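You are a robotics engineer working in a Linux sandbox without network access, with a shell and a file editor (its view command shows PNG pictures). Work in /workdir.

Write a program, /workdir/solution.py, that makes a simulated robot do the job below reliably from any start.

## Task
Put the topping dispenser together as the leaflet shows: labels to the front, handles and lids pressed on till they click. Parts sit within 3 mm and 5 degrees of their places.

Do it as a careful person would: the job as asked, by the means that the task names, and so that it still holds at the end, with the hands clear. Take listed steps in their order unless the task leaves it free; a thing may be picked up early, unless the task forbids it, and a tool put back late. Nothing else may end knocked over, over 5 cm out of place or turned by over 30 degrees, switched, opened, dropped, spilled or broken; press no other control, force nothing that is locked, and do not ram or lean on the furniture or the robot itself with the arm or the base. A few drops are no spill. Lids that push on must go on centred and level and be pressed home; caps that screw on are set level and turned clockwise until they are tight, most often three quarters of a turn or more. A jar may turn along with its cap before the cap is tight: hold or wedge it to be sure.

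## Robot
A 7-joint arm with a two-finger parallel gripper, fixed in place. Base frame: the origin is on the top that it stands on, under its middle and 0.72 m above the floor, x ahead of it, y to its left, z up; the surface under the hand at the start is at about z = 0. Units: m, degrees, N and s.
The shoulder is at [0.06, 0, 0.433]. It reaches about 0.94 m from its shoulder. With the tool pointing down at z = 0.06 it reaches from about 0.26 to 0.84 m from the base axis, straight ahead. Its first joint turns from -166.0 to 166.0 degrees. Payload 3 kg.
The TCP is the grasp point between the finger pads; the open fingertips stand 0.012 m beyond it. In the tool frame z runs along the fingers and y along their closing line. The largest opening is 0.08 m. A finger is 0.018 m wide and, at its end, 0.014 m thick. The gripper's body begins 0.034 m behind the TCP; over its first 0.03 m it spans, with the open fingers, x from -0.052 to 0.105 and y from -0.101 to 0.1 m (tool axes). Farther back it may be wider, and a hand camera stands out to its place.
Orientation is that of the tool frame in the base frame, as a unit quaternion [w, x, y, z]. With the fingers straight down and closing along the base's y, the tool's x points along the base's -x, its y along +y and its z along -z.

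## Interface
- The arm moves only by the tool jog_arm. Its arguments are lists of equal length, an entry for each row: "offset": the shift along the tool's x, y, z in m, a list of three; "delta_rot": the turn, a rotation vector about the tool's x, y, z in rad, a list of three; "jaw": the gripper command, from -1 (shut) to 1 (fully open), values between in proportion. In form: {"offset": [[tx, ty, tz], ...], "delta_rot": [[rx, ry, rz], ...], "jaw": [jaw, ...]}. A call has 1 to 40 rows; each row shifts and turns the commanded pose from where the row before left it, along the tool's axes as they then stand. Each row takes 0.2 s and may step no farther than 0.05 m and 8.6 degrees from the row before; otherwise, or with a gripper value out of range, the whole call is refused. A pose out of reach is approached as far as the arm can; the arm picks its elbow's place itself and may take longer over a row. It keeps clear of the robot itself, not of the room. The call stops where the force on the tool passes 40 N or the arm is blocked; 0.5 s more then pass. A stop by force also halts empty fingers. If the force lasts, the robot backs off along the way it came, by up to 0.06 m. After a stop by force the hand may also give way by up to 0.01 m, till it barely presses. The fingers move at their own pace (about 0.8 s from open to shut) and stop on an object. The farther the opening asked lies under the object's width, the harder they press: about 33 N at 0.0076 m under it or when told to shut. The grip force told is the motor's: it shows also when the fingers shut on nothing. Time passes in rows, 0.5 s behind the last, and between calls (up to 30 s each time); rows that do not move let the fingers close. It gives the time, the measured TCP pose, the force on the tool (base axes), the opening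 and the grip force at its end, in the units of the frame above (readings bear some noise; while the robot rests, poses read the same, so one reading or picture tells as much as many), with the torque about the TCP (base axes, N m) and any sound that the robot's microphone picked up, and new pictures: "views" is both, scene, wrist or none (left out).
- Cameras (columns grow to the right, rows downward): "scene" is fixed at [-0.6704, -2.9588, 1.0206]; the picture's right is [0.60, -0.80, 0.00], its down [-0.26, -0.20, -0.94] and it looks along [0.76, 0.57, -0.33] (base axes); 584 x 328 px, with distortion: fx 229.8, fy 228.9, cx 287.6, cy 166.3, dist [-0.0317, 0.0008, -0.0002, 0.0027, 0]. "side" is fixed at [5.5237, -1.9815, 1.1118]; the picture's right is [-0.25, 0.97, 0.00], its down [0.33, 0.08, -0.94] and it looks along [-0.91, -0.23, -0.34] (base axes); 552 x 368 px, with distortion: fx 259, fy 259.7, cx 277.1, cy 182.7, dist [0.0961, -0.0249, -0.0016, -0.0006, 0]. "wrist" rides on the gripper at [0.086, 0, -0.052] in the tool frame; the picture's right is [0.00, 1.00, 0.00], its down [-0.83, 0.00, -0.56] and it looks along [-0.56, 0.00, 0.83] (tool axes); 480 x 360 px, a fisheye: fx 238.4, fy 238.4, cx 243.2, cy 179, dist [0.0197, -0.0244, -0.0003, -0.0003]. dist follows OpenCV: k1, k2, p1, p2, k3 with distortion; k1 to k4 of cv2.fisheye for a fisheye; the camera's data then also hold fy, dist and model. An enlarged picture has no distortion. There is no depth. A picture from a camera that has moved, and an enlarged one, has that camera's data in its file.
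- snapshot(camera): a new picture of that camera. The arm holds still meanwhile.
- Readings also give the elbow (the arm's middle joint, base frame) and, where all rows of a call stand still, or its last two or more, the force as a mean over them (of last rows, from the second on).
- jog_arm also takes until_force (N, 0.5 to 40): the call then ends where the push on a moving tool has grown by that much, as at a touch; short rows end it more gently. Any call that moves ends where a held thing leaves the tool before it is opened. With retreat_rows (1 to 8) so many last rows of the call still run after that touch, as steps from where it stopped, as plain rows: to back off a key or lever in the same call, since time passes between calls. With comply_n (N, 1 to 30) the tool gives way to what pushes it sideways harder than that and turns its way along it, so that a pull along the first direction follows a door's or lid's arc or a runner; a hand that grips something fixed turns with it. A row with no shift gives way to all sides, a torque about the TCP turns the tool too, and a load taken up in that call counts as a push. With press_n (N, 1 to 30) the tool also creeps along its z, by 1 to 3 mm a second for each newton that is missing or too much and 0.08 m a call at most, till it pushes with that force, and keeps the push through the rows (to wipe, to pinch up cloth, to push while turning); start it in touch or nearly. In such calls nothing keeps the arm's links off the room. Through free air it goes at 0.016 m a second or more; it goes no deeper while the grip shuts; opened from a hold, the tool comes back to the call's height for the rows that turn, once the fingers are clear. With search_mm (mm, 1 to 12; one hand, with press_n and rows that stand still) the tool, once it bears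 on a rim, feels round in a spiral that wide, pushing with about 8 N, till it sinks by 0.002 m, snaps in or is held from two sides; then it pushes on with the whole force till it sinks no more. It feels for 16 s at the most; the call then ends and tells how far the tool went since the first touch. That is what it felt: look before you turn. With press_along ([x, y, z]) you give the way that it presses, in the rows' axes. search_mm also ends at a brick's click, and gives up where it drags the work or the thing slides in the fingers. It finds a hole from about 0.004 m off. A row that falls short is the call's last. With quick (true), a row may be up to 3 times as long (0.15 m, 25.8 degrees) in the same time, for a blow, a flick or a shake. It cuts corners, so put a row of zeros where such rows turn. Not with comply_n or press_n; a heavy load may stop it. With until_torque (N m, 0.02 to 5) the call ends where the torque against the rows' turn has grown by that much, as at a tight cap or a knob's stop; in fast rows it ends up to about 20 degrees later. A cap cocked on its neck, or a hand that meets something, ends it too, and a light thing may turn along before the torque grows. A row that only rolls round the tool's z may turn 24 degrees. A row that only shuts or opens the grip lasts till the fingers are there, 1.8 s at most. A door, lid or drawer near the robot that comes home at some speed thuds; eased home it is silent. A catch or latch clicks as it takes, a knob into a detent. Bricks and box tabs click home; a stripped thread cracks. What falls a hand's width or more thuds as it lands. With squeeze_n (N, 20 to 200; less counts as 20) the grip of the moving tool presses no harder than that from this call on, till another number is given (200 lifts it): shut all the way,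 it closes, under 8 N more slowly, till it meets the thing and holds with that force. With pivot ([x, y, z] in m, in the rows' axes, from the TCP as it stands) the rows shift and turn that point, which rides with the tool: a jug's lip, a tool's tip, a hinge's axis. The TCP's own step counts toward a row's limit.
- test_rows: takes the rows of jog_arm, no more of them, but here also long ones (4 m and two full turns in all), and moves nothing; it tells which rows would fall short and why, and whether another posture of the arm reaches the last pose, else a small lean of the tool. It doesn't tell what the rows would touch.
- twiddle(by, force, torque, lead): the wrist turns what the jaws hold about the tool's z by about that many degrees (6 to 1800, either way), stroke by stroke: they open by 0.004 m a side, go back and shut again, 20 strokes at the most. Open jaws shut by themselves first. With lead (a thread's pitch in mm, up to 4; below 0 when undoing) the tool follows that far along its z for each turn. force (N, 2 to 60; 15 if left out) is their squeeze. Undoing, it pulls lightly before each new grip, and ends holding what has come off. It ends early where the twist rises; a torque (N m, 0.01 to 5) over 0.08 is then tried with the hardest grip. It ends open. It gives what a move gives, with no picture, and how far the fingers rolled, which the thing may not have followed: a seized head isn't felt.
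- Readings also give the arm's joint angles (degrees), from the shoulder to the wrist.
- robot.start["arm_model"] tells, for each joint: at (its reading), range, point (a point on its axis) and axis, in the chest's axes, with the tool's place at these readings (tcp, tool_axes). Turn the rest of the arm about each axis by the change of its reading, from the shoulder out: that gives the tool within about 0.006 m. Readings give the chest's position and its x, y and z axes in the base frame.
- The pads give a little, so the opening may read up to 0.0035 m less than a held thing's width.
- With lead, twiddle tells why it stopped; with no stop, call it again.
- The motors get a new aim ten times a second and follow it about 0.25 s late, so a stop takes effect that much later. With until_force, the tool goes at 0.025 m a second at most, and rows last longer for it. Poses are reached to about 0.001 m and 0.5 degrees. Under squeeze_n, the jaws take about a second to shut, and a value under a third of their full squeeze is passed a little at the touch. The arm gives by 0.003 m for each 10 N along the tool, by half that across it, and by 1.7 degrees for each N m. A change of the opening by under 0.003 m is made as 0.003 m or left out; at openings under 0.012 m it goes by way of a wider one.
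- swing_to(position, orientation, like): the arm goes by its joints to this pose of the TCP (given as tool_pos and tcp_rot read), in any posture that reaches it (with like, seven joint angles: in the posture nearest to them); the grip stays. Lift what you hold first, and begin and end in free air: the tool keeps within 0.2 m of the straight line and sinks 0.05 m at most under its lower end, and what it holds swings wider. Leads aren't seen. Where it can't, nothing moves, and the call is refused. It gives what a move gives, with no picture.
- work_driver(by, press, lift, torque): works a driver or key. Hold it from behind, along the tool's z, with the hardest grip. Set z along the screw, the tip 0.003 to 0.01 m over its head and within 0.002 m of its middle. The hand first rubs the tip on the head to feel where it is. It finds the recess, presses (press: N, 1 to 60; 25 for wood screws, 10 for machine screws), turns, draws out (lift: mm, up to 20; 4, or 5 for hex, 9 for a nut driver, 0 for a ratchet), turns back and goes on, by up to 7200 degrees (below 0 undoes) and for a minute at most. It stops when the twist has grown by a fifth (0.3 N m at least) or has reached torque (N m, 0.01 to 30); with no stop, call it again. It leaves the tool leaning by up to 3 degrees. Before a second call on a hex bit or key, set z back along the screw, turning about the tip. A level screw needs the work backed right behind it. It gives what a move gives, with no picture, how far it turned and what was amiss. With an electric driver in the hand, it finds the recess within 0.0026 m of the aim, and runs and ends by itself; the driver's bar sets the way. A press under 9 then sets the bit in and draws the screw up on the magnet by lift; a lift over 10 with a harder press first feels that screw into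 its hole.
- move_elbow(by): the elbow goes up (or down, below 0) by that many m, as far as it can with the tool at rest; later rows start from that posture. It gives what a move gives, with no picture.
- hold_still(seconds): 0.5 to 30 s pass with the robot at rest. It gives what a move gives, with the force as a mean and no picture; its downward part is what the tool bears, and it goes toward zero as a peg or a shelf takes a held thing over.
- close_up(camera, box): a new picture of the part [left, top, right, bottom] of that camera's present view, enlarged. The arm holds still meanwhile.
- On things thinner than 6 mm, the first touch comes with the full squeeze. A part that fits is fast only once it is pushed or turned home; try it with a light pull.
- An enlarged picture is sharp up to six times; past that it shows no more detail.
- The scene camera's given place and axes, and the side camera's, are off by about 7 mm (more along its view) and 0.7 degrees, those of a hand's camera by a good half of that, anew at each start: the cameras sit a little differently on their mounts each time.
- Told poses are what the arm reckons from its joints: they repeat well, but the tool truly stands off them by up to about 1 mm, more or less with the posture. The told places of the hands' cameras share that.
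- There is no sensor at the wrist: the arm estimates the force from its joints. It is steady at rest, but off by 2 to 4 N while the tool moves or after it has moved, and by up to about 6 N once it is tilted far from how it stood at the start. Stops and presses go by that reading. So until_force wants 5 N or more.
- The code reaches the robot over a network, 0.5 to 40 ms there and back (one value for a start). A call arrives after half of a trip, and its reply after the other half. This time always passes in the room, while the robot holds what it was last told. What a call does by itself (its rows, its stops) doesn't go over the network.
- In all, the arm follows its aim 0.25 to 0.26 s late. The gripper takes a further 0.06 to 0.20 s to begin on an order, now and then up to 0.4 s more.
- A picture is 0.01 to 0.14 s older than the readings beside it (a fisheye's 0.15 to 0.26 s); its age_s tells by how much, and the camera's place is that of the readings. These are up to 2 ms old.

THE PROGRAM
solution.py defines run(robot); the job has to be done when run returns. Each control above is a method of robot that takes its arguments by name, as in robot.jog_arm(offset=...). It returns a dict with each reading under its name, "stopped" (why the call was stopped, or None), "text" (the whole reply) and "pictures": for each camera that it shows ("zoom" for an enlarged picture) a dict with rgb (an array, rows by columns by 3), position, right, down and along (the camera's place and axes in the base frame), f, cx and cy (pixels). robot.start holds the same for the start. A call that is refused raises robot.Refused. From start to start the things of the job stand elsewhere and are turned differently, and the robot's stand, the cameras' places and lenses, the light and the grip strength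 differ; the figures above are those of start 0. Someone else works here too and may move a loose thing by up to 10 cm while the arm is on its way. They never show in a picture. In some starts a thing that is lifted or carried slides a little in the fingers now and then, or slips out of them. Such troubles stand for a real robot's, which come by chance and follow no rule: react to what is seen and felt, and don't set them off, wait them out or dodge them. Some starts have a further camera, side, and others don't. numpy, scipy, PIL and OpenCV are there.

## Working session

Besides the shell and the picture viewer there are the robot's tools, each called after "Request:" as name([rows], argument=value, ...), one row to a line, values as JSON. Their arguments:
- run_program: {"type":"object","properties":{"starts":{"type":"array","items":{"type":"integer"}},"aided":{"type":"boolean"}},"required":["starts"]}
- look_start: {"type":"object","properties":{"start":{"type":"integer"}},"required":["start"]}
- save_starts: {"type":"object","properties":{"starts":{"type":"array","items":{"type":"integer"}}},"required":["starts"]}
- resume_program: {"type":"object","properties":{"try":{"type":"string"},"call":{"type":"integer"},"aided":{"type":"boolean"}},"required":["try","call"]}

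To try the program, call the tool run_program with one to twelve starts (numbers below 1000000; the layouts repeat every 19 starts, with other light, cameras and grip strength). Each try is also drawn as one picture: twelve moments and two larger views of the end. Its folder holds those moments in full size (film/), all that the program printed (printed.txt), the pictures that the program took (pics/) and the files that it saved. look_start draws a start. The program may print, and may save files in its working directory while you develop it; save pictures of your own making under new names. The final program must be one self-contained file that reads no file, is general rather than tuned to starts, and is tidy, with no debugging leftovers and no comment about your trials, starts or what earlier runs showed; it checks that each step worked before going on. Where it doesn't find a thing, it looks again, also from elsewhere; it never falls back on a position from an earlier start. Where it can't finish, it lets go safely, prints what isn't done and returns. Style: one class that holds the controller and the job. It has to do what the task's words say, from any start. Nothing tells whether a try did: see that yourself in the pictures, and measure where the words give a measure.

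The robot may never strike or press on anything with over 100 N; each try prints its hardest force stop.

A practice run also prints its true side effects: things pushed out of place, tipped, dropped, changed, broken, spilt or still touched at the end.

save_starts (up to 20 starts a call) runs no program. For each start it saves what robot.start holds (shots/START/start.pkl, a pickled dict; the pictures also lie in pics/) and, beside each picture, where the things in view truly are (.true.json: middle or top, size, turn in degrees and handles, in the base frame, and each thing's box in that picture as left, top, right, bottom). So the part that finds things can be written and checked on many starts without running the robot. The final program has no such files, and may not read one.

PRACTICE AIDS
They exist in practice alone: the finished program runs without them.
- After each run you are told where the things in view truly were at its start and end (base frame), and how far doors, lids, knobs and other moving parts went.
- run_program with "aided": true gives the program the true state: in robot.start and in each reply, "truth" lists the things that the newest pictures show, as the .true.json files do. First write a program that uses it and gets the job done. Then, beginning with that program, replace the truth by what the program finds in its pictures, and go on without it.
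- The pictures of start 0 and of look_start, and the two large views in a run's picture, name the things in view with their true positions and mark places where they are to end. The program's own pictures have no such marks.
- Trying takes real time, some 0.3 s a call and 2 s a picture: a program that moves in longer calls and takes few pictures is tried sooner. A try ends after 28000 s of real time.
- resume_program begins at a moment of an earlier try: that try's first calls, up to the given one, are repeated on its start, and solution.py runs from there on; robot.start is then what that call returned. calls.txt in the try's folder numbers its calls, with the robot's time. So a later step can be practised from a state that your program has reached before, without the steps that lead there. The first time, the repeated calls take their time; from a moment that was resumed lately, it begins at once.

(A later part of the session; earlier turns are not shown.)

```bash
cd /workdir; cat src/g_plan.py
```

```text
    # -------------------------------------------------------------- clearance

    def boxes(self, kind, poses):
        """Centres, axes (as rows) and half sizes of the boxes round a thing, for each of the poses."""
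        rows = np.array(self.BOUNDS[kind], float)
        limits = rows[:, :6].reshape(-1, 3, 2) * MM
        frames = np.array([self.turn("x", row[6]) @ self.shift(*box.mean(1)) for row, box in zip(rows, limits)])
        return self.placed_boxes(np.asarray(poses)[:, None] @ frames, np.diff(limits)[..., 0] / 2)

    def hand_at(self, poses, opening, first=0):
        limits = self.hand_boxes(opening)[first:] * MM
        frames = np.array([self.shift(*box.mean(1)) for box in limits])
        return self.placed_boxes(np.asarray(poses)[:, None] @ frames, np.diff(limits)[..., 0] / 2)

    def laden(self, poses, opening):
        """The boxes round the hand and round what it holds."""
        hand = self.hand_at(poses, opening)
        if not self.held:
            return hand
        return [np.concatenate(pair, 1) for pair in zip(hand, self.boxes(self.held.kind, poses @ self.grip))]

    @staticmethod
    def placed_boxes(frames, halves):
        centres = frames[..., :3, 3]
        return centres, frames[..., :3, :3].swapaxes(-1, -2), np.broadcast_to(halves, centres.shape)

    @staticmethod
    def lowest(boxes):
        centres, axes, halves = boxes
        return (centres[..., 2] - (np.abs(axes[..., 2]) * halves).sum(-1)).min(1)

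    def separation(self, boxes, thing):
        """For each row of boxes, at least how far it is from the thing."""
        centres, axes, halves = boxes
        others, other_axes, other_halves = (part[0] for part in self.boxes(thing.kind, [thing.pose]))
        offsets = others - centres[:, :, None]
        gaps = (np.linalg.norm(offsets, axis=3) - np.linalg.norm(halves, axis=2)[..., None]
                - np.linalg.norm(other_halves, axis=1))
        row, box, other = np.nonzero(gaps < 0.08)
        own, their = axes[row, box], other_axes[other]
        tests = np.concatenate([own, their, np.cross(own[:, :, None], their[:, None]).reshape(-1, 9, 3)], 1)
        sizes = np.linalg.norm(tests, axis=2)
        spans = (np.abs(tests @ offsets[row, box, other, :, None])
                 - np.abs(tests @ own.swapaxes(1, 2)) @ halves[row, box, :, None]
                 - np.abs(tests @ their.swapaxes(1, 2)) @ other_halves[other, :, None])[..., 0]
        gaps[row, box, other] = np.where(sizes > 0.01, spans / np.maximum(sizes, 0.01), -1).max(1, initial=-1)
        return gaps.min((1, 2))

    def others(self, *skip):
        return [thing for thing in self.things if not any(thing is one for one in (self.held, *skip))]

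    def room_round(self, part, shifts):
        """How far the part would be from the nearest thing after each of the shifts."""
        boxes = self.boxes(part.kind, np.array(shifts) @ part.pose)
        return np.min([self.separation(boxes, thing) for thing in self.others(part)], 0)

    def gaps(self, angles, opening, things):
        """For each row of joint angles, how far the hand, its load and the forearm stay from each thing."""
        poses, points, axes = self.forward(angles)
        wrist, across = points[:, 5], axes[:, 5]
        forearm = points[:, 3] - wrist
        forearm -= across * (forearm * across).sum(1, keepdims=True)
        forearm /= np.linalg.norm(forearm, axis=1, keepdims=True)
        frame = np.stack([across, forearm, np.cross(across, forearm)], 1)
        arm = (np.stack([wrist, wrist + 0.2 * forearm], 1), np.stack([frame, frame], 1),
               np.broadcast_to([[0.1, 0.05, 0.05], [0.08, 0.15, 0.06]], (len(wrist), 2, 3)))
        hand = self.laden(poses, opening)
        both = [np.concatenate(pair, 1) for pair in zip(hand, arm)]
        return np.array([self.separation(hand if thing.kind == "robot" else both, thing) for thing in things]).T

    def clearance(self, poses, opening, things):
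        """The gaps to the things at each tool pose, and the room left in the joints."""
        angles, room = self.postures(poses)
        return self.gaps(angles, opening, things), room

    # ----------------------------------------------------------------- travel

    def opening(self):
        return self.width if self.held else max(self.reading["grip_width"], 0.04 * (self.jaw + 1))

    def inside(self, places):
        """How far the places lie inside the area that the things were found on, and so on the table."""
        sides = ConvexHull(self.table).equations
        return -(places[..., :2] @ sides[:, :2].T + sides[:, 2]).max(-1)

    @staticmethod
    def cheapest(costs):
        """The nodes on the cheapest way from the first to the last; a cost of 0 means no link. Empty if there is none."""
        after = dijkstra(costs, indices=len(costs) - 1, return_predecessors=True)[1]
        nodes = [0]
        while after[nodes[-1]] >= 0:
            nodes.append(after[nodes[-1]])
        return nodes if len(nodes) > 1 else []

    def leeway(self, angles):
        """For each row of joint angles: the tool pose, and the height over the table and the gaps to all things."""
        poses = self.forward(angles)[0]
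        return poses, np.c_[self.lowest(self.laden(poses, self.opening())), self.gaps(angles, self.opening(), self.others())]

    def safe(self, angles, ends):
        """Which rows of joint angles keep well over the table and off all things; the nearer
        they are to one of the ends, as leeway gives them, the more it counts that those don't."""
        (poses, gaps), (end_poses, end_gaps) = self.leeway(angles), ends
        turned = np.arccos(((np.einsum("nij,mij->nm", poses[:, :3, :3], end_poses[:, :3, :3]) - 1) / 2).clip(-1, 1))
        away = (cdist(poses[:, :2, 3], end_poses[:, :2, 3]) + 0.1 * turned - 0.015).clip(0)
        need = (np.minimum(end_gaps - 3 * MM, 2 * MM) + 0.25 * away[..., None]).min(1).clip(None, 0.025)
        need[:, 0] = (end_gaps[:, 0] - 3 * MM + 0.6 * away).min(1).clip(None, 0.115)
        return (gaps > need).all(1)

    def sweep_of(self, first, last):
        """Joint angles at short steps from one posture to another."""
        return np.linspace(first, last, int(np.abs(last - first).max() / 0.04) + 6)

    def route(self, goal):
        """Postures that lead to the goal by the joints, through free air. Empty if none are found."""
        (last,), (room,) = self.postures([goal])
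        if room < 0:
            return []
        ends, vias = self.leeway(np.array([self.angles, last])), []
        a, b = self.to_polar(self.tool), self.to_polar(goal)
        for end in (a, b):
            offsets = self.random.uniform((-0.1, -30, 0, -30, 0, 0), (0.3, 30, 0.4, 30, 0, 0), (60, 6))
            offsets *= self.random.uniform(0.1, 1, (60, 1))
            vias += [end + (0, 0, up, 0, 0, 0) for up in (0.03, 0.06, 0.1, 0.15, 0.22, 0.3)]
            vias += [end * (1, 1, 1, 1, *[index % 2] * 2) + offset for index, offset in enumerate(offsets)]
        vias += [[radius, bearing, height, twist, 0, 0] for bearing, twist in np.linspace(a, b, 5)[:, [1, 3]]
                 for radius, height in ((0.36, 0.34), (0.42, 0.46), (0.55, 0.4))]
        vias = [self.from_polar(via) for via in vias]
        angles, room = self.postures(vias)
        angles = np.vstack([self.nearby(vias[:66])[0][room[:66] > 2], angles[room > 4]])
        nodes = np.vstack([self.angles, angles[self.safe(angles, ends)], last])
        costs = 0.8 + cdist(nodes, nodes, "chebyshev") + 0.2 * cdist(nodes, nodes)
        passed = set()
        for _ in range(600):
            way = self.cheapest(costs)
            for link in set(zip(way, way[1:])) - passed:
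                angles = self.sweep_of(*nodes[list(link)])
                places = self.forward(angles)[0][:, :3, 3]
                bulge = places - np.linspace(places[0], places[-1], len(places))
                if (np.linalg.norm(bulge, axis=1).max() > 0.16 or places[:, 2].min() < places[[0, -1], 2].min() - 0.03
                        or not self.safe(angles, ends).all()):
                    costs[link] = costs[link[::-1]] = np.inf
                    break
                passed.add(link)
            else:
                return nodes[way[1:]]
        return []

    def swing(self, angles):
        """Goes by the joints, which keeps the elbow from wandering off to a side. False if that is refused."""
        pose = self.forward(angles[None])[0][0]
        x, y, z, w = Rotation.from_matrix(pose[:3, :3]).as_quat().tolist()
        try:
            self.note(self.robot.swing_to(position=pose[:3, 3].tolist(), orientation=[w, x, y, z],
                                          like=np.degrees(angles).tolist()))
        except self.robot.Refused as error:
            self.log("REFUSED", error)  #D
            return False
        if np.abs(self.angles - angles).max() > 0.15: self.log("swing off", np.degrees(angles), np.degrees(self.angles))  #D
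        if self.reading["stopped"]:
            raise RuntimeError("the arm was stopped")
        return True

    def fly(self, goal):
        """Goes to the goal through the free air over everything. False if it doesn't get there."""
        for _ in range(4):
            way = self.route(goal)
            if len(way) not in (1, 2): self.log("route", len(way), self.to_polar(self.tool), self.to_polar(goal))  #D
            for angles in way:
                if not self.swing(angles):
                    poses = self.forward(self.sweep_of(self.angles, angles))[0][1:]
                    self.move([row for ends in zip([self.tool, *poses], poses) for row in self.line(*ends)])
                    break
            if np.less(self.gap(self.tool, goal), (5 * MM, 2)).all():
                return self.move([], rest=2)
        return False

    def follow(self, way):
        """Runs along the tool poses: by rows, or in small hops by the joints where those are short
        of room or the elbow has wandered off. False if it doesn't get to the end."""
        upright, room = self.postures([self.tool, *way])
        done, hopped = 0, False
        while done < len(way):
            count = np.argmax(np.r_[room[done + 1:done + 13], 0] < 12)
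            hopped = count == 0 or not hopped and np.abs(upright[done] - self.angles).max() > 0.4
            if hopped:
                count = min(2, len(way) - done)
                (angles,), (reached,) = self.nearby([way[done + count - 1]])
                gaps = self.leeway(self.sweep_of(self.angles, angles))[1]
                clear = (gaps > np.minimum(gaps[[0, -1]].min(0) - 2 * MM, 4 * MM)).all()
                self.log("hop", reached, clear, np.degrees(self.angles).round(), np.degrees(angles).round())  #D
                if not reached:
                    return False
            if not (hopped and clear and self.swing(angles) or self.move(way[done:done + count])):
                return False
            done += count
        return self.move([], rest=2)

    def headroom(self, poses, goal):
        """The poses, each as low as the hand and its load may pass there on their way to the goal."""
        def gaps(tools):
            boxes = self.laden(tools, self.opening())
            return np.array([self.lowest(boxes), *(self.separation(boxes, thing) for thing in self.others()[1:])]).T

        ends = np.array([self.tool, goal])
        away = np.linalg.norm(poses[:, None, :2, 3] - ends[:, :2, 3], axis=2, keepdims=True)
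        margins = (gaps(ends) + 0.2 * away).min(1).clip(8 * MM, 0.02)
        poses = poses.copy()
        poses[:, 2, 3] = 0.45
        for step in 0.22 / 2 ** np.arange(7):
            poses[(gaps(self.shift(z=-step) @ poses) > margins).all(1), 2, 3] -= step
        floor = np.full(len(poses), 0.0 if self.held else ends[:, 2, 3].min())
        floor[[0, -1]] = ends[:, 2, 3]
        poses[:, 2, 3] = np.maximum(poses[:, 2, 3], floor)
        return poses

    def trace(self, stations, goal):
        """Tool poses for the rows of a slow way through the stations, as low as can be."""
        polar = [self.to_polar(self.tool)]
        for station in stations[1:]:
            count = max(abs(station[3:] - polar[-1][3:]).max() / 8, 2)
            polar += list(np.linspace(polar[-1], station, int(count) + 1)[1:])
        poses = self.headroom(np.array([self.from_polar(row) for row in polar]), goal)
        heights, order = ndimage.maximum_filter1d(poses[:, 2, 3], 3), np.arange(len(poses))
        poses[:, 2, 3] = (heights - 0.05 * np.abs(order - order[:, None])).max(1)
        return [row for ends in zip([self.tool, *poses], [*poses, goal]) for row in self.line(*ends, self.CREEP)]

    def low_way(self, goal):
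        """Tool poses for a way to the goal on which a part that slips out falls least far, or None.

        Between the ends the hand is upright, or leans outward close to the robot, which leaves the joints more room.
        """
        start, end = self.to_polar(self.tool), self.to_polar(goal)
        places = np.vstack([self.tool[:3, 3], self.level(0)[::7, ::7].reshape(-1, 3), goal[:3, 3]])[:, :2]
        away = np.linalg.norm(places[:, None] - places[[0, -1]], axis=2)
        near = away.sum(1) < away[0, 1] + 0.22
        places, away = places[near], away[near] + 1e-6
        x, y = (places - self.shoulder[:2]).T
        polar = start + away[:, :1] / away.sum(1, keepdims=True) * (end - start)
        polar[-1] = end
        shares = (1 - away / np.minimum(0.14, away[0, 1])).clip(0)
        polar[:, 4:] = shares @ [start[4:], end[4:]]
        polar[:, 0], polar[:, 1] = np.hypot(x, y), np.degrees(np.arctan2(y, x))
        outward = np.c_[np.sin(np.radians(polar[:, 3])), np.cos(np.radians(polar[:, 3]))]
        lacking = ((0.32 - polar[:, 0]) / 0.004).clip(None, 25) - (polar[:, 4:] * outward).sum(1)
        polar[:, 4:] += outward * np.minimum(lacking.clip(0), away.min(1) / 0.004)[:, None]
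        poses = self.headroom(np.array([self.from_polar(row) for row in polar]), goal)
        gaps, room = self.clearance(poses, self.opening(), self.others())
        falls, inside = 0.03 + self.lowest(self.laden(poses, self.opening())).clip(0), self.inside(places)
        costs = (falls + 0.3 * np.exp(-(inside + 0.05).clip(0) / falls) + 2 * (0.03 - inside).clip(0)
                 + 0.02 * (12 - room).clip(0) + 3 * ((room < 2) | (gaps.min(1) < 4 * MM)))
        lengths = cdist(poses[:, :3, 3], poses[:, :3, 3]) * (cdist(places, places) < 0.042)
        for _ in range(6):
            way = self.trace(polar[self.cheapest(lengths * (costs + costs[:, None]))], goal)
            gaps, room = self.clearance(way, self.opening(), self.others())
            snags = np.array(way)[(gaps.min(1) < 2 * MM) | (room < 0), :2, 3]
            if not len(snags):
                return way
            self.log("snag", snags[0], gaps.min(), room.min())  #D
            costs += 3 * (cdist(places, snags).min(1) < 0.03)
        return None

    def creep(self, goal):
        """Goes to the goal slowly and low, between the things. False if it doesn't get there."""
        way = self.low_way(goal)
        self.log("creep", None if way is None else (len(way), np.array([pose[2, 3] for pose in way[::4]]) * 100 // 1))  #D
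        return way is not None and self.follow(way)

    def go(self, goal):
        """Brings the hand to the goal, low if it holds something."""
        if not ((self.held and self.creep(goal) or self.fly(goal)) and self.settle(goal, 2 * MM)):
            raise RuntimeError("the arm can't get there")

    def rise(self, height):
        """Lifts the hand straight up, as far as it reaches."""
        self.follow(self.line(self.tool, self.shift(z=height) @ self.tool, 0.01))

    def screens(self, *skip):
        """The shapes and poses of what may hide other things."""
        held = [(self.shapes[self.held.kind], self.tool @ self.grip)] if self.held else []
        return [(self.shapes[thing.kind], thing.pose) for thing in self.others(*skip)[1:]] + (
            [] if any(self.held is one for one in skip) else held)

    def aim(self, target, yaw, tilt, height):
        """The tool pose at that height from which the camera looks at the target."""
        camera = self.tool_pose((0, 0, height), yaw, tilt) @ self.LENS
        spot = camera[:3, 3] + camera[:3, 2] * (target[2] - camera[2, 3]) / camera[2, 2]
        return self.tool_pose(target - spot + (0, 0, height), yaw, tilt)

    def face(self, target, yaw=None, tilt=12, skip=(), normal=None):
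        """Brings the camera to where it sees the target from above all that may stand about: looking about
        toward yaw if that is given, and from the front if it is a surface with a normal. False if it can't."""
        options = np.array(list(itertools.product(range(0, 360, 20), (-10, 0, 12, 25, 40), (0.3, 0.35, 0.42))))
        poses = [self.aim(target, *option) for option in options]
        gaps, room = self.clearance(poses, 0.08, self.others())
        twists = np.array([self.to_polar(pose)[3] for pose in [self.tool, *poses]])
        turns = np.abs(twists[1:] - twists[0]) / 6 if yaw is None else np.abs((options[:, 0] - yaw + 180) % 360 - 180)
        costs = turns + np.abs(options[:, 1] - tilt) + 200 * options[:, 2] + 3 * np.maximum(0, 25 - room)
        usable = (gaps.min(1) > 0.035) & (room > 14)
        near = target + 0.02 * np.vstack([np.eye(3), -np.eye(3)[:2]])
        if normal is not None:
            usable &= (np.array(poses) @ self.LENS)[:, :3, 2] @ normal < -0.24
            near -= np.outer((near - target) @ normal, normal)
            near = np.vstack([near, target - (0, 0, 0.014)])
        order = np.flatnonzero(usable)[np.argsort(costs[usable])]
        eyes = (np.array(poses) @ self.LENS)[order, :3, 3]
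        hidden = [np.any([self.blocked(*screen, near, eye) for screen in self.screens(*skip)], 0).sum() for eye in eyes]
        ranks = sorted(np.flatnonzero(np.less(hidden, 1 if normal is not None else 3)), key=hidden.__getitem__)
        return any(self.fly(poses[order[rank]]) for rank in ranks[:6])
```

```bash
cd /workdir; cat src/h_look.py
```

```text
    # ---------------------------------------------------------------- looking

    def overview(self):
        """Wide pictures of the whole table from high above, from other places each time."""
        radius, offset = next(self.rounds)
        bearings = np.array([-65, -25, 15, 55, 95]) + offset
        views = []
        for bearing in bearings[::1 if self.to_polar(self.tool)[1] < 15 else -1]:
            camera = self.from_polar([radius, bearing, 0.56, 0, 0, 0]) @ self.turn("y", 22)
            if self.fly(camera @ self.shift(*-self.LENS[:3, 3])):
                views.append(self.snapshot())
        return views

    def look_round(self, place):
        """Wide pictures of a place on the table from three sides."""
        bearing = self.to_polar(self.shift(*place) @ self.DOWN)[1]
        return [self.snapshot() for twist in (-70, 30, 130) if self.face(place, bearing + twist)]

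    def showing(self, views, point, screens=()):
        return [view for view in views if not self.hidden(view, point[None], [*screens, *self.hand(view)])[0]]

    def middle(self, thing):
        return self.apply(thing.pose, self.shapes[thing.kind].middle)

    def outline(self, thing, margin):
        """Points round a thing, for an enlarged picture of it."""
        corners = self.apply(thing.pose, self.shapes[thing.kind].corners)
        return np.vstack([corners + margin * way for way in (*np.eye(3)[:2], *-np.eye(3)[:2])])

    def search_large(self, kind, views, heights, turns, span, count):
        """Fits of the stand or a leaflet at the places that are most like it, the best first."""
        shape, fits = self.shapes[kind], []
        for pose in self.sweep(shape, heights, views, count):
            seen = self.showing(views, self.apply(pose, shape.middle))
            if seen:
                fits.append(self.match(shape, [pose @ self.turn("z", turn) for turn in turns], seen, span, 0.004, tries=2))
        self.log(kind, [(pose[:2, 3], agree) for pose, agree in fits])  #D
        return sorted(fits, key=lambda entry: -entry[1])

    def survey(self):
        """Finds whatever isn't known: the stand, the leaflets that stand about, and the loose parts."""
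        if not self.stand_known:
            views = self.find_stand()
            self.find_leaflets(views, 0.7)
            self.find_parts(views, upright=True)
        if self.lost and not self.fell_in(self.lost):
            place = np.r_[self.middle(self.lost)[:2], 0.02]
            views = self.look_round(place)
            for part in self.loose():
                if np.linalg.norm(self.middle(part) - place) < 0.2 and self.gone(part, views):
                    self.forget(part)
            self.lost, self.searches = None, len(self.ROUNDS)
            self.find_parts(views, upright=False)
            self.find_tumbled(views)
        while self.searches and any(self.missing(kind) for kind in self.PARTS):
            self.log("missing", [(kind, self.missing(kind)) for kind in self.PARTS if self.missing(kind)])  #D
            self.searches -= 1
            views = self.overview()
            self.find_parts(views, upright=False)
            self.find_tumbled(views)

    def fell_in(self, part):
        """Whether a part that was lost over a free slot, and needs no click, is seen to have fallen into it."""
        for slot in (0, 1) if part.kind in ("chute", "wheel", "hopper") else ():
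            if self.mate(part.kind, slot) and not self.fitted(part.kind, slot) and self.belongs(part, slot):
                seated = self.thing(part.kind, part.colour, self.goal(part.kind, slot, part.pose), slot)
                offset = seated.pose[:3, 3] - part.pose[:3, 3]
                if np.linalg.norm(offset[:2]) < 0.025 and offset[2] < 0.01 and self.sits(seated, 0.47):
                    self.things.append(seated)
                    self.lost = None
                    self.log("FELL IN", part.kind)  #D
        return self.lost is None

    def gone(self, part, views):
        """Whether the wide pictures show that the part no longer lies where it did."""
        screens = self.screens(part)
        seen = self.showing(views, self.middle(part), screens)
        if seen: self.log("still", part.kind, len(seen), self.fit(self.shapes[part.kind], part.pose, seen, (1, 1, 0, 0, 0, 2), screens, (2, 1.5))[1])  #D
        return bool(seen) and self.fit(self.shapes[part.kind], part.pose, seen, (1, 1, 0, 0, 0, 2), screens, (2, 1.5))[1] < 0.4

    def find_stand(self):
        """Looks for the stand from high above and makes sure of it from close by. Returns the wide pictures."""
        views = [self.snapshot()]
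        for _ in self.ROUNDS:
            views += self.overview()
            for pose, agree in self.search_large("stand", views, [0.1045], (0, 180), 0.028, 3)[:2]:
                if agree > 0.3:
                    self.move_dispenser(self.stand, pose)
                    self.find_leaflets(views, 0.35)
                    self.stand_known = self.calibrate(views)
                if self.stand_known:
                    return views
        raise RuntimeError("the stand isn't to be seen")

    def move_dispenser(self, member, pose):
        """Moves the model of the stand and all that is fitted to it, so that the member has the pose."""
        moved = pose @ np.linalg.inv(member.pose)
        for thing in self.things:
            if thing is self.stand or thing.slot is not None:
                thing.pose = moved @ thing.pose

    def find_leaflets(self, views, least):
        """Takes the best fit of a leaflet, and all others that are good enough, as obstacles."""
        self.things = [thing for thing in self.things if thing.kind != "leaflet"]
        for pose, agree in self.search_large("leaflet", views, [0, 0.265], (-2, 0, 2), 0.06, 4):
            leaflet = self.thing("leaflet", None, pose)
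            if agree > (least if self.things[-1].kind == "leaflet" else 0.35) and not self.overlaps(leaflet, 0.03):
                self.things.append(leaflet)
                self.log("leaflet", agree, self.truth(leaflet))  #D

    def calibrate(self, wide):
        """Fits the stand, and the camera's place on the hand, to pictures from all sides. False if it isn't there."""
        stand, shape, before, views = self.stand, self.shapes["stand"], self.mount, []
        top = self.apply(stand.pose, np.array([0, 0, 0.1]))
        bearing = self.to_polar(stand.pose @ self.DOWN)[1]
        for twist in (-80, 0, 80, 170):
            if self.face(top, bearing + twist, skip=[stand, *self.assembled()]):
                views.append(self.close_up(self.outline(stand, 0.02)))
        spread, mount = (10, 10, 0, 0, 0, 5), (8, 8, 8, 1, 1, 1)
        pose, agree = self.fit(shape, stand.pose, views, spread, self.screens(stand),
                               (20, 14, 10, 8, 5, 3, 2, 1.5, 1.5, 1.5), mount_spread=mount)
        self.log("calibrate", len(views), agree, self.between(np.eye(4), self.mount) * 1000)  #D
        if agree < 0.6:
            self.mount = before
            return False
        pose, agree = self.fit(shape, pose, views + wide, spread, self.screens(stand),
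                               (3, 3, 2, 2, 1.5, 1.5, 1.5), mount_spread=mount)
        self.move_dispenser(stand, pose)
        self.log("calibrate", agree, self.between(np.eye(4), self.mount) * 1000, self.truth(stand))  #D
        self.table += list(self.apply(pose, shape.corners)[:, :2])
        self.read_strips(views + wide)
        return True

    def read_strips(self, views):
        """Reads from the coloured strips on the stand which hopper goes on which side."""
        votes = 0.0
        for view, (x, sign) in itertools.product(views, ((-50, 1), (50, -1))):
            strip = self.apply(self.stand.pose, self.block(x + np.arange(-25, 26, 5), [-40], (87, 93, 99)) * MM)
            first, second = (self.likeness(view, colour) for colour in self.colours)
            seen = ~self.hidden(view, strip, self.screens())
            votes += sign * (seen * self.sample(first - second, self.project(view, strip[None]))).sum()
        self.log("strips", votes)  #D
        if votes < 0:
            self.colours = self.colours[::-1]

    def lying(self, kind, upright):
        """The ways in which a part may lie on the table."""
        rests = np.array(self.PARTS[kind].rests, float)
        if upright:
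            rests = rests[1:2] if kind == "handle" else rests[:1]
        return [self.upright(up) for up in rests]

    def match_part(self, kind, place, rests, views, screens, span, fine):
        """The best fit of a part that lies in one of the rests near the place."""
        shape, fits = self.shapes[kind], []
        for rest in rests:
            on_end = abs(rest[2, 1 if kind == "handle" else 2]) > 0.9 and kind != "wheel"
            period = 180 if not on_end else 1 if kind == "handle" else 90
            spread = (5, 5, 0.3 * fine, 0, 0, 8 * (period > 1))
            poses = [self.lay(kind, self.turn("z", yaw) @ rest, place) for yaw in range(0, period, 6 if fine else 15)]
            pose, agree = self.match(shape, poses, views, span, 0.002 if fine else 0.003, screens, spread, tries=2 + fine)
            fits.append((agree, pose, spread))
            if period == 180 or kind == "chute":
                bulk = self.shift(*self.boxes(kind, [pose])[0][0, 0])
                other = bulk @ self.turn("z", period) @ np.linalg.solve(bulk, pose)
                fits.append((*self.match(shape, [other], views, 0.008, 0.002, screens, spread)[::-1], spread))
        fits = sorted(fits, key=lambda entry: -entry[0])[:1 + fine]
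        return max((self.shake(shape, pose, agree, views, spread, screens, count=8 * fine) for agree, pose, spread in fits),
                   key=lambda entry: entry[1])

    def overlaps(self, part, depth=12 * MM):
        """Whether the part would lie inside something else."""
        boxes = self.boxes(part.kind, [part.pose])
        depths = [-self.separation(boxes, thing)[0] for thing in self.others(part)]
        return max(depths[1:]) > depth or depths[0] > 0.045 and part.kind != "leaflet"

    def missing(self, kind):
        """The colours of those parts of the kind that aren't known."""
        colours = list(self.PARTS[kind].colours)
        for thing in self.things:
            if thing.kind == kind:
                colours.remove(thing.colour)
        return colours

    def find_parts(self, views, upright):
        """Looks in the wide pictures for the parts that aren't known, and makes sure of each from close by.

        Parts that aren't upright have fallen, and so are likely to be near where the others lay.
        """
        prior = 1.0 if upright else np.exp((self.inside(self.level(0)) + 0.1).clip(None, 0) / 0.12)
        for kind in ("hopper", "wheel", "chute", "lid", "handle") if views else ():
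            height, radius = np.array(self.PARTS[kind].patch) * MM
            rests = self.lying(kind, upright)
            for colour in sorted(set(self.missing(kind))):
                screens, guesses = self.screens(), []
                for place in self.spots(colour, height, radius, views, screens, prior, 25 if colour == "white" else 10):
                    seen = self.showing(views, place, screens)
                    if seen and not self.overlaps(self.thing("handle", None, self.shift(*place))):
                        pose, agree = self.match_part(kind, place[:2], rests, seen, screens, 0.015, False)
                        tint = np.mean([self.tint(view, self.shapes[kind], pose, colour) for view in seen])
                        guesses.append((agree * tint, self.thing(kind, colour, pose)))
                for score, part in sorted(guesses, key=lambda entry: -entry[0])[:5]:
                    if score > 0.15 and colour in self.missing(kind) and not self.overlaps(part, 0.02):
                        if self.study(part, upright):
                            self.things.append(part)
                            self.table.append(self.middle(part)[:2])
                        self.log("found" if self.things[-1] is part else "not found", kind, colour, score, self.middle(part), self.truth(part))  #D

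    def find_tumbled(self, views):
        """Looks in the wide pictures for parts that have come to lie any way up, on the table or on the dispenser."""
        cells = self.level(0.025)[::3, ::3].reshape(-1, 3)
        top = 0.15 + max(self.middle(thing)[2] for thing in (self.stand, *self.assembled()))
        space = self.block(*(np.arange(low, high, 0.012) for low, high in ((-0.11, 0.111), (-0.06, 0.061), (0.12, top))))
        places = np.vstack([cells[self.inside(cells) > -0.12], self.apply(self.stand.pose, space)])
        for kind in self.PARTS if views else ():
            for colour in sorted(set(self.missing(kind))):
                tried = []
                for pose, score in self.rummage(kind, colour, places, views):
                    part = self.thing(kind, colour, pose)
                    fresh = all(np.linalg.norm(self.middle(part) - place) > 0.05 for place in tried)
                    if score > 0.21 and fresh and len(tried) < 3 and colour in self.missing(kind):
                        tried.append(self.middle(part))
                        if self.study_tumbled(part):
                            self.things.append(part)
                        self.log("found tumbled" if self.things[-1] is part else "not found tumbled", kind, score, self.middle(part), self.truth(part))  #D

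    def match_tumbled(self, part, views):
        """The best fit of a part that lies any way up near its pose, and the share of its edges that agree."""
        shape, screens = self.shapes[part.kind], self.screens(part)
        spread, reach = (6, 6, 6, 12, 12, 12), (16, 11, 7, 4, 2.5, 1.5)
        places = self.middle(part) + self.random.normal(0, 0.012, (3000, 3))
        spins = [self.turn(self.PARTS[part.kind].twins[0], angle)
                 for angle in {"chute": (0, 90), "wheel": (0, 20, 40)}.get(part.kind, (0,))]
        fits = [self.fit(shape, pose @ spin, views, spread, screens, reach)
                for pose, _ in self.rummage(part.kind, part.colour, places, views)[:12] for spin in spins]
        best = max(fits, key=lambda entry: entry[1])[0]
        for centre in (shape.middle, self.boxes(part.kind, [np.eye(4)])[0][0, 0]):
            flipped = best @ self.shift(*centre) @ self.turn("x", 180) @ self.shift(*-centre)
            fits += [self.fit(shape, flipped @ spin, views, spread, screens, reach) for spin in spins]
        fits = [self.shake(shape, *entry, views, spread, screens, count=8) for entry in sorted(fits, key=lambda entry: -entry[1])[:3]]
        return max(((pose, agree * min(1, 2.5 * self.in_sight(shape, pose, views, screens))) for pose, agree in fits),
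                   key=lambda entry: entry[1])

    def study_tumbled(self, part):
        """Measures a part that may lie any way up, from close by and from three sides. False if it isn't there."""
        bearing = self.to_polar(self.shift(*self.middle(part)) @ self.DOWN)[1]
        views = [self.close_up(self.outline(part, 0.04)) for twist in (-70, 30, 130)
                 if self.face(self.middle(part), bearing + twist, skip=self.assembled())]
        if len(views) < 2:
            return False
        part.pose, agree = self.match_tumbled(part, views)
        part.leaning = True
        for view in views: self.show("tumbled", view, [(part.kind, part.pose)])  #D
        self.log("tumbled", agree, len(views))  #D
        return agree > 0.78 - 0.1 * len(views) and self.tinted(part, views) and not self.mistaken(part)

    def tinted(self, part, views):
        return np.mean([self.tint(view, self.shapes[part.kind], part.pose, part.colour) for view in views]) > 0.4

    def mistaken(self, part):
        """Whether a part that seems to lean on something would hang in the air, or is a known one."""
        boxes = self.boxes(part.kind, [part.pose])
        return (min(self.lowest(boxes)[0], *(self.separation(boxes, thing)[0] for thing in self.others(part))) > 8 * MM
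                or any(self.separation(boxes, thing)[0] < -0.025 for thing in self.loose())
                or any(np.linalg.norm(self.middle(thing) - self.middle(part)) < 0.018
                       for thing in self.assembled() if thing.colour == part.colour))

    def forget(self, part):
        """Takes the part off the map, to be looked for again."""
        self.things = [thing for thing in self.things if thing is not part]
        self.lost = part

    def study(self, part, upright):
        """Measures a loose part from close by, and from a second side if in doubt. False if it isn't there."""
        screens, views, yaw = self.screens(part), [], None
        rests = self.lying(part.kind, upright)
        for least in (0.62, 0.45):
            if self.face(self.middle(part), yaw, skip=[part]):
                views.append(self.close_up(self.outline(part, 0.025)))
            if not views:
                break
            part.pose, agree = self.match_part(part.kind, self.middle(part)[:2], rests, views, screens, 0.02, True)
            if len(views) > 1 and not upright:
                pose, better = self.match_tumbled(part, views)
                self.log("leaning", agree, better, self.delta(part.pose, pose))  #D
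                if better > agree + 0.1:
                    part.pose, agree, part.leaning = pose, better - 0.1, True
            self.log("study", part.kind, agree); self.show("study", views[-1], [(part.kind, part.pose)])  #D
            if agree < 0.28 or not self.tinted(part, views):
                break
            if agree > least:
                self.read_sides(part, views[-1])
                return not (self.mistaken(part) if part.leaning else self.overlaps(part))
            yaw = self.to_polar(self.tool)[[1, 3]].sum() + 120
        return False

    def read_sides(self, part, view):
        """Looks for the label's print on those sides of a hopper that the view shows."""
        band = self.block(np.linspace(-18, 18, 61), [-28.2], np.arange(48, 75, 1.5)) * MM
        for angle in list(part.fronts):
            side = part.pose @ self.turn("z", angle)
            points = self.apply(side, band)
            ray = self.eye(view) - points.mean(0)
            facing = -side[:3, 1] @ ray / np.linalg.norm(ray)
            hidden = self.hidden(view, points, [*self.screens(part), *self.hand(view)])
            if len(part.fronts) > 1 and facing > 0.1 and not hidden.any():
                tones = self.sample(self.tones(view), self.project(view, points).reshape(61, -1, 2)).mean(2)
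                self.log("side", angle, facing, np.median(np.abs(tones[3:] - tones[:-3]), 0).max())  #D
                if np.median(np.abs(tones[3:] - tones[:-3]), 0).max() > 0.06:
                    part.fronts = [angle]
                elif facing > 0.2:
                    part.fronts.remove(angle)
        if len(part.fronts) == 1:
            part.pose, part.fronts = part.pose @ self.turn("z", part.fronts[0]), [0]

    def find_label(self, hopper):
        """Looks at the hopper's sides in turn. False if too many of them can't be seen where it stands."""
        for angle in list(hopper.fronts):
            label = hopper.pose @ self.turn("z", angle) @ self.shift(0, -0.028, 0.06)
            if len(hopper.fronts) > 1 and angle in hopper.fronts:
                if self.face(label[:3, 3], tilt=-5, skip=[hopper], normal=-label[:3, 1]):
                    self.read_sides(hopper, self.look_again(hopper))
        self.log("label", hopper.fronts, self.truth(hopper))  #D
        return len(hopper.fronts) == 1

    def refit(self, thing, pose, view, span, spread, turns=(0,), axes=None, ways=(0, 1), shakes=6):
        """Fits a thing that should be close to the pose; turns are about the axis that is across the ways."""
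        axes = np.eye(4) if axes is None else axes
        frame = self.shift(*self.apply(pose, self.shapes[thing.kind].middle))
        frame[:3, :3] = axes[:3, :3]
        poses = [frame @ self.turn("xyz"[3 - sum(ways)], turn) @ np.linalg.solve(frame, pose) for turn in turns]
        return self.match(self.shapes[thing.kind], poses, [view], span, max(span / 10, 0.5 * MM), self.screens(thing),
                          spread, axes, axes[:3, list(ways)].T, 2, shakes)

    def measure_grip(self, view):
        """Measures how the held part sits in the fingers. False if the picture doesn't tell."""
        part, expected, screens = self.held, self.tool @ self.grip, self.screens(self.held)
        shape = self.shapes["held lid" if part.kind == "lid" else part.kind]
        if self.in_sight(shape, expected, [view], screens) < 0.6:
            self.log("grip hidden")  #D
            return False
        axis = self.PARTS[part.kind].twins[0]
        along, across = expected[:3, "xyz".index(axis)], self.tool[:3, 1]
        pivot = self.tool.copy()
        pivot[:3, :3] = Rotation.from_matrix(np.column_stack([np.cross(across, along), across, along])).as_matrix()
        spins = {"lid": range(-12, 13, 3), "wheel": range(-30, 30, 6)}.get(part.kind, (0,))
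        spread = (3, 1.5, 3, 0.5, 4, {"lid": 4, "wheel": 8, "handle": 0}.get(part.kind, 0.2))
        pose, agree = self.fit(shape, expected, [view], spread, screens, (4, 3, 2, 1.5, 1.5), pivot)
        if agree < 0.62:
            pose, agree = self.shake(shape, pose, agree, [view], spread, screens, pivot)
        for span, pitch in ((0.018, 20), (0.032, 40)):
            poses = [pivot @ self.turn("y", angle) @ np.linalg.solve(pivot, expected) @ self.turn(axis, spin)
                     for angle in range(-pitch, pitch + 1, 4) for spin in spins]
            slid, better = self.match(shape, poses, [view], span, 1.8 * MM, screens, spread, pivot, pivot[:3, [0, 2]].T, 8, 16)
            self.log("grip", part.kind, agree, self.delta(expected, pose, self.tool), better, self.delta(expected, slid, self.tool), self.truth(part, pose))  #D
            if better > agree + 0.04 + 3 * self.gap(pose, slid)[0]:
                pose, agree = slid, better
            if agree > 0.55:
                break
        if part.kind == "lid":
            pose, agree = self.untipped(pose, agree, view, pivot)
        if agree > 0.4:
            self.grip = np.linalg.solve(self.tool, pose)
        self.last_agree = agree  #D
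        return agree > 0.4

    def untipped(self, pose, agree, view, pivot):
        """A picture hardly tells how the held lid tips: it is taken to hang as it was grasped, unless that fits much worse."""
        shape, screens, spread = self.shapes["held lid"], self.screens(self.held), (3, 1.5, 3, 0.5, 0, 4)
        middle = pose @ self.shift(*shape.middle)
        start = middle @ np.linalg.inv(self.upright(np.linalg.solve(pose, self.tool @ self.first_grip)[:3, 2])) @ self.shift(*-shape.middle)
        level, near = self.match(shape, [start], [view], 0.005, MM, screens, spread, pivot, pivot[:3, [0, 2]].T, 1, 8)
        self.log("untipped", agree, near, self.delta(pose, level, self.tool))  #D
        return (level, near) if near > agree - 0.08 else (pose, agree)

    def telling(self, thing, view):
        """Whether the view shows enough of the thing's edges, running both ways, to tell where it is."""
        _, normals, weights = self.edges(view, self.shapes[thing.kind], thing.pose, [*self.screens(thing), *self.hand(view)])
        pixel = np.linalg.norm(self.middle(thing) - self.eye(view)) / view.f
        return np.linalg.eigvalsh(normals.T * weights @ normals)[0] * pixel > 0.02

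    def measure_mate(self, mate, view, turning):
        """Measures where the dispenser stands by one of its parts, or by the stand if that is hidden;
        with turning, also how it is turned."""
        mate = next((thing for thing in (mate, self.stand) if self.telling(thing, view)), None)
        if mate is None:
            self.log("mate hidden")  #D
            return
        expected = self.shift(z=-self.stand.pose[2, 3]) @ mate.pose
        pose, agree = self.fit(self.shapes[mate.kind], expected, [view], (1, 1, 0.7, 0, 0, turning), self.screens(mate),
                               (5, 3, 2, 1.5, 1.5))
        moved, better = self.refit(mate, expected, view, 0.005, (3, 3, 1, 0, 0, 2 * turning))
        self.log("mate", mate.kind, agree, self.delta(mate.pose, pose, self.stand.pose), better, self.delta(mate.pose, moved, self.stand.pose), self.truth(mate, pose))  #D
        if better > agree + 0.08:
            pose, agree = moved, better
        if agree < 0.4:
            self.stand_known = False
            raise RuntimeError("the dispenser isn't where it stood")
        self.move_dispenser(mate, pose)

    def sits(self, part, least):
        """Whether the part is seen in its place, from where the hand is or else from a better view."""
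        turns = range(0, 60, 10) if part.kind == "wheel" else (0,)
        for again in (False, True):
            if again and not self.face(self.middle(part), skip=[part, self.mate(part.kind, part.slot)]):
                break
            view = self.close_up(self.outline(part, 0.015))
            pose, agree = self.refit(part, part.pose, view, 0.004, (2, 2, 2, 1, len(turns), 2), turns, part.pose, (0, 2), 4)
            self.log("seated", part.kind, agree, self.delta(part.pose, pose, self.stand.pose), self.truth(part, rel=True)); self.show("seated", view, [(part.kind, pose)])  #D
            if agree > least:
                return True
        return False

    def look_again(self, part):
        """Measures a loose part from where the hand is, and returns the view."""
        shape, view = self.shapes[part.kind], self.close_up(self.outline(part, 0.015))
        turning = part.kind != "handle" or not self.turns_left(part)
        spread = (5, 5, 2, 3, 3, 8) if part.leaning else (5, 5, 0.5, 0, 0, 8 * turning)
        pose, agree = self.refit(part, part.pose, view, 0.012, spread, range(-12, 13, 4) if turning else (0,))
        self.log("look", part.kind, agree, self.delta(part.pose, pose), self.truth(part, pose)); self.show("take", view, [(part.kind, pose)])  #D
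        if agree < 0.4:
            self.forget(part)
            raise RuntimeError("it isn't where it lay")
        part.pose = pose if part.leaning else self.lay(part.kind, pose, self.apply(pose, shape.middle)[:2])
        if part.kind == "chute":
            turned = pose @ self.turn("z", 90)
            better = self.fit(shape, turned, [view], spread, self.screens(part), (2, 1.5))[1]
            self.log("slots", agree, better)  #D
            if better > agree + 0.05:
                part.pose = turned
                raise RuntimeError("the chute's slots are on its other sides")
        return view
```

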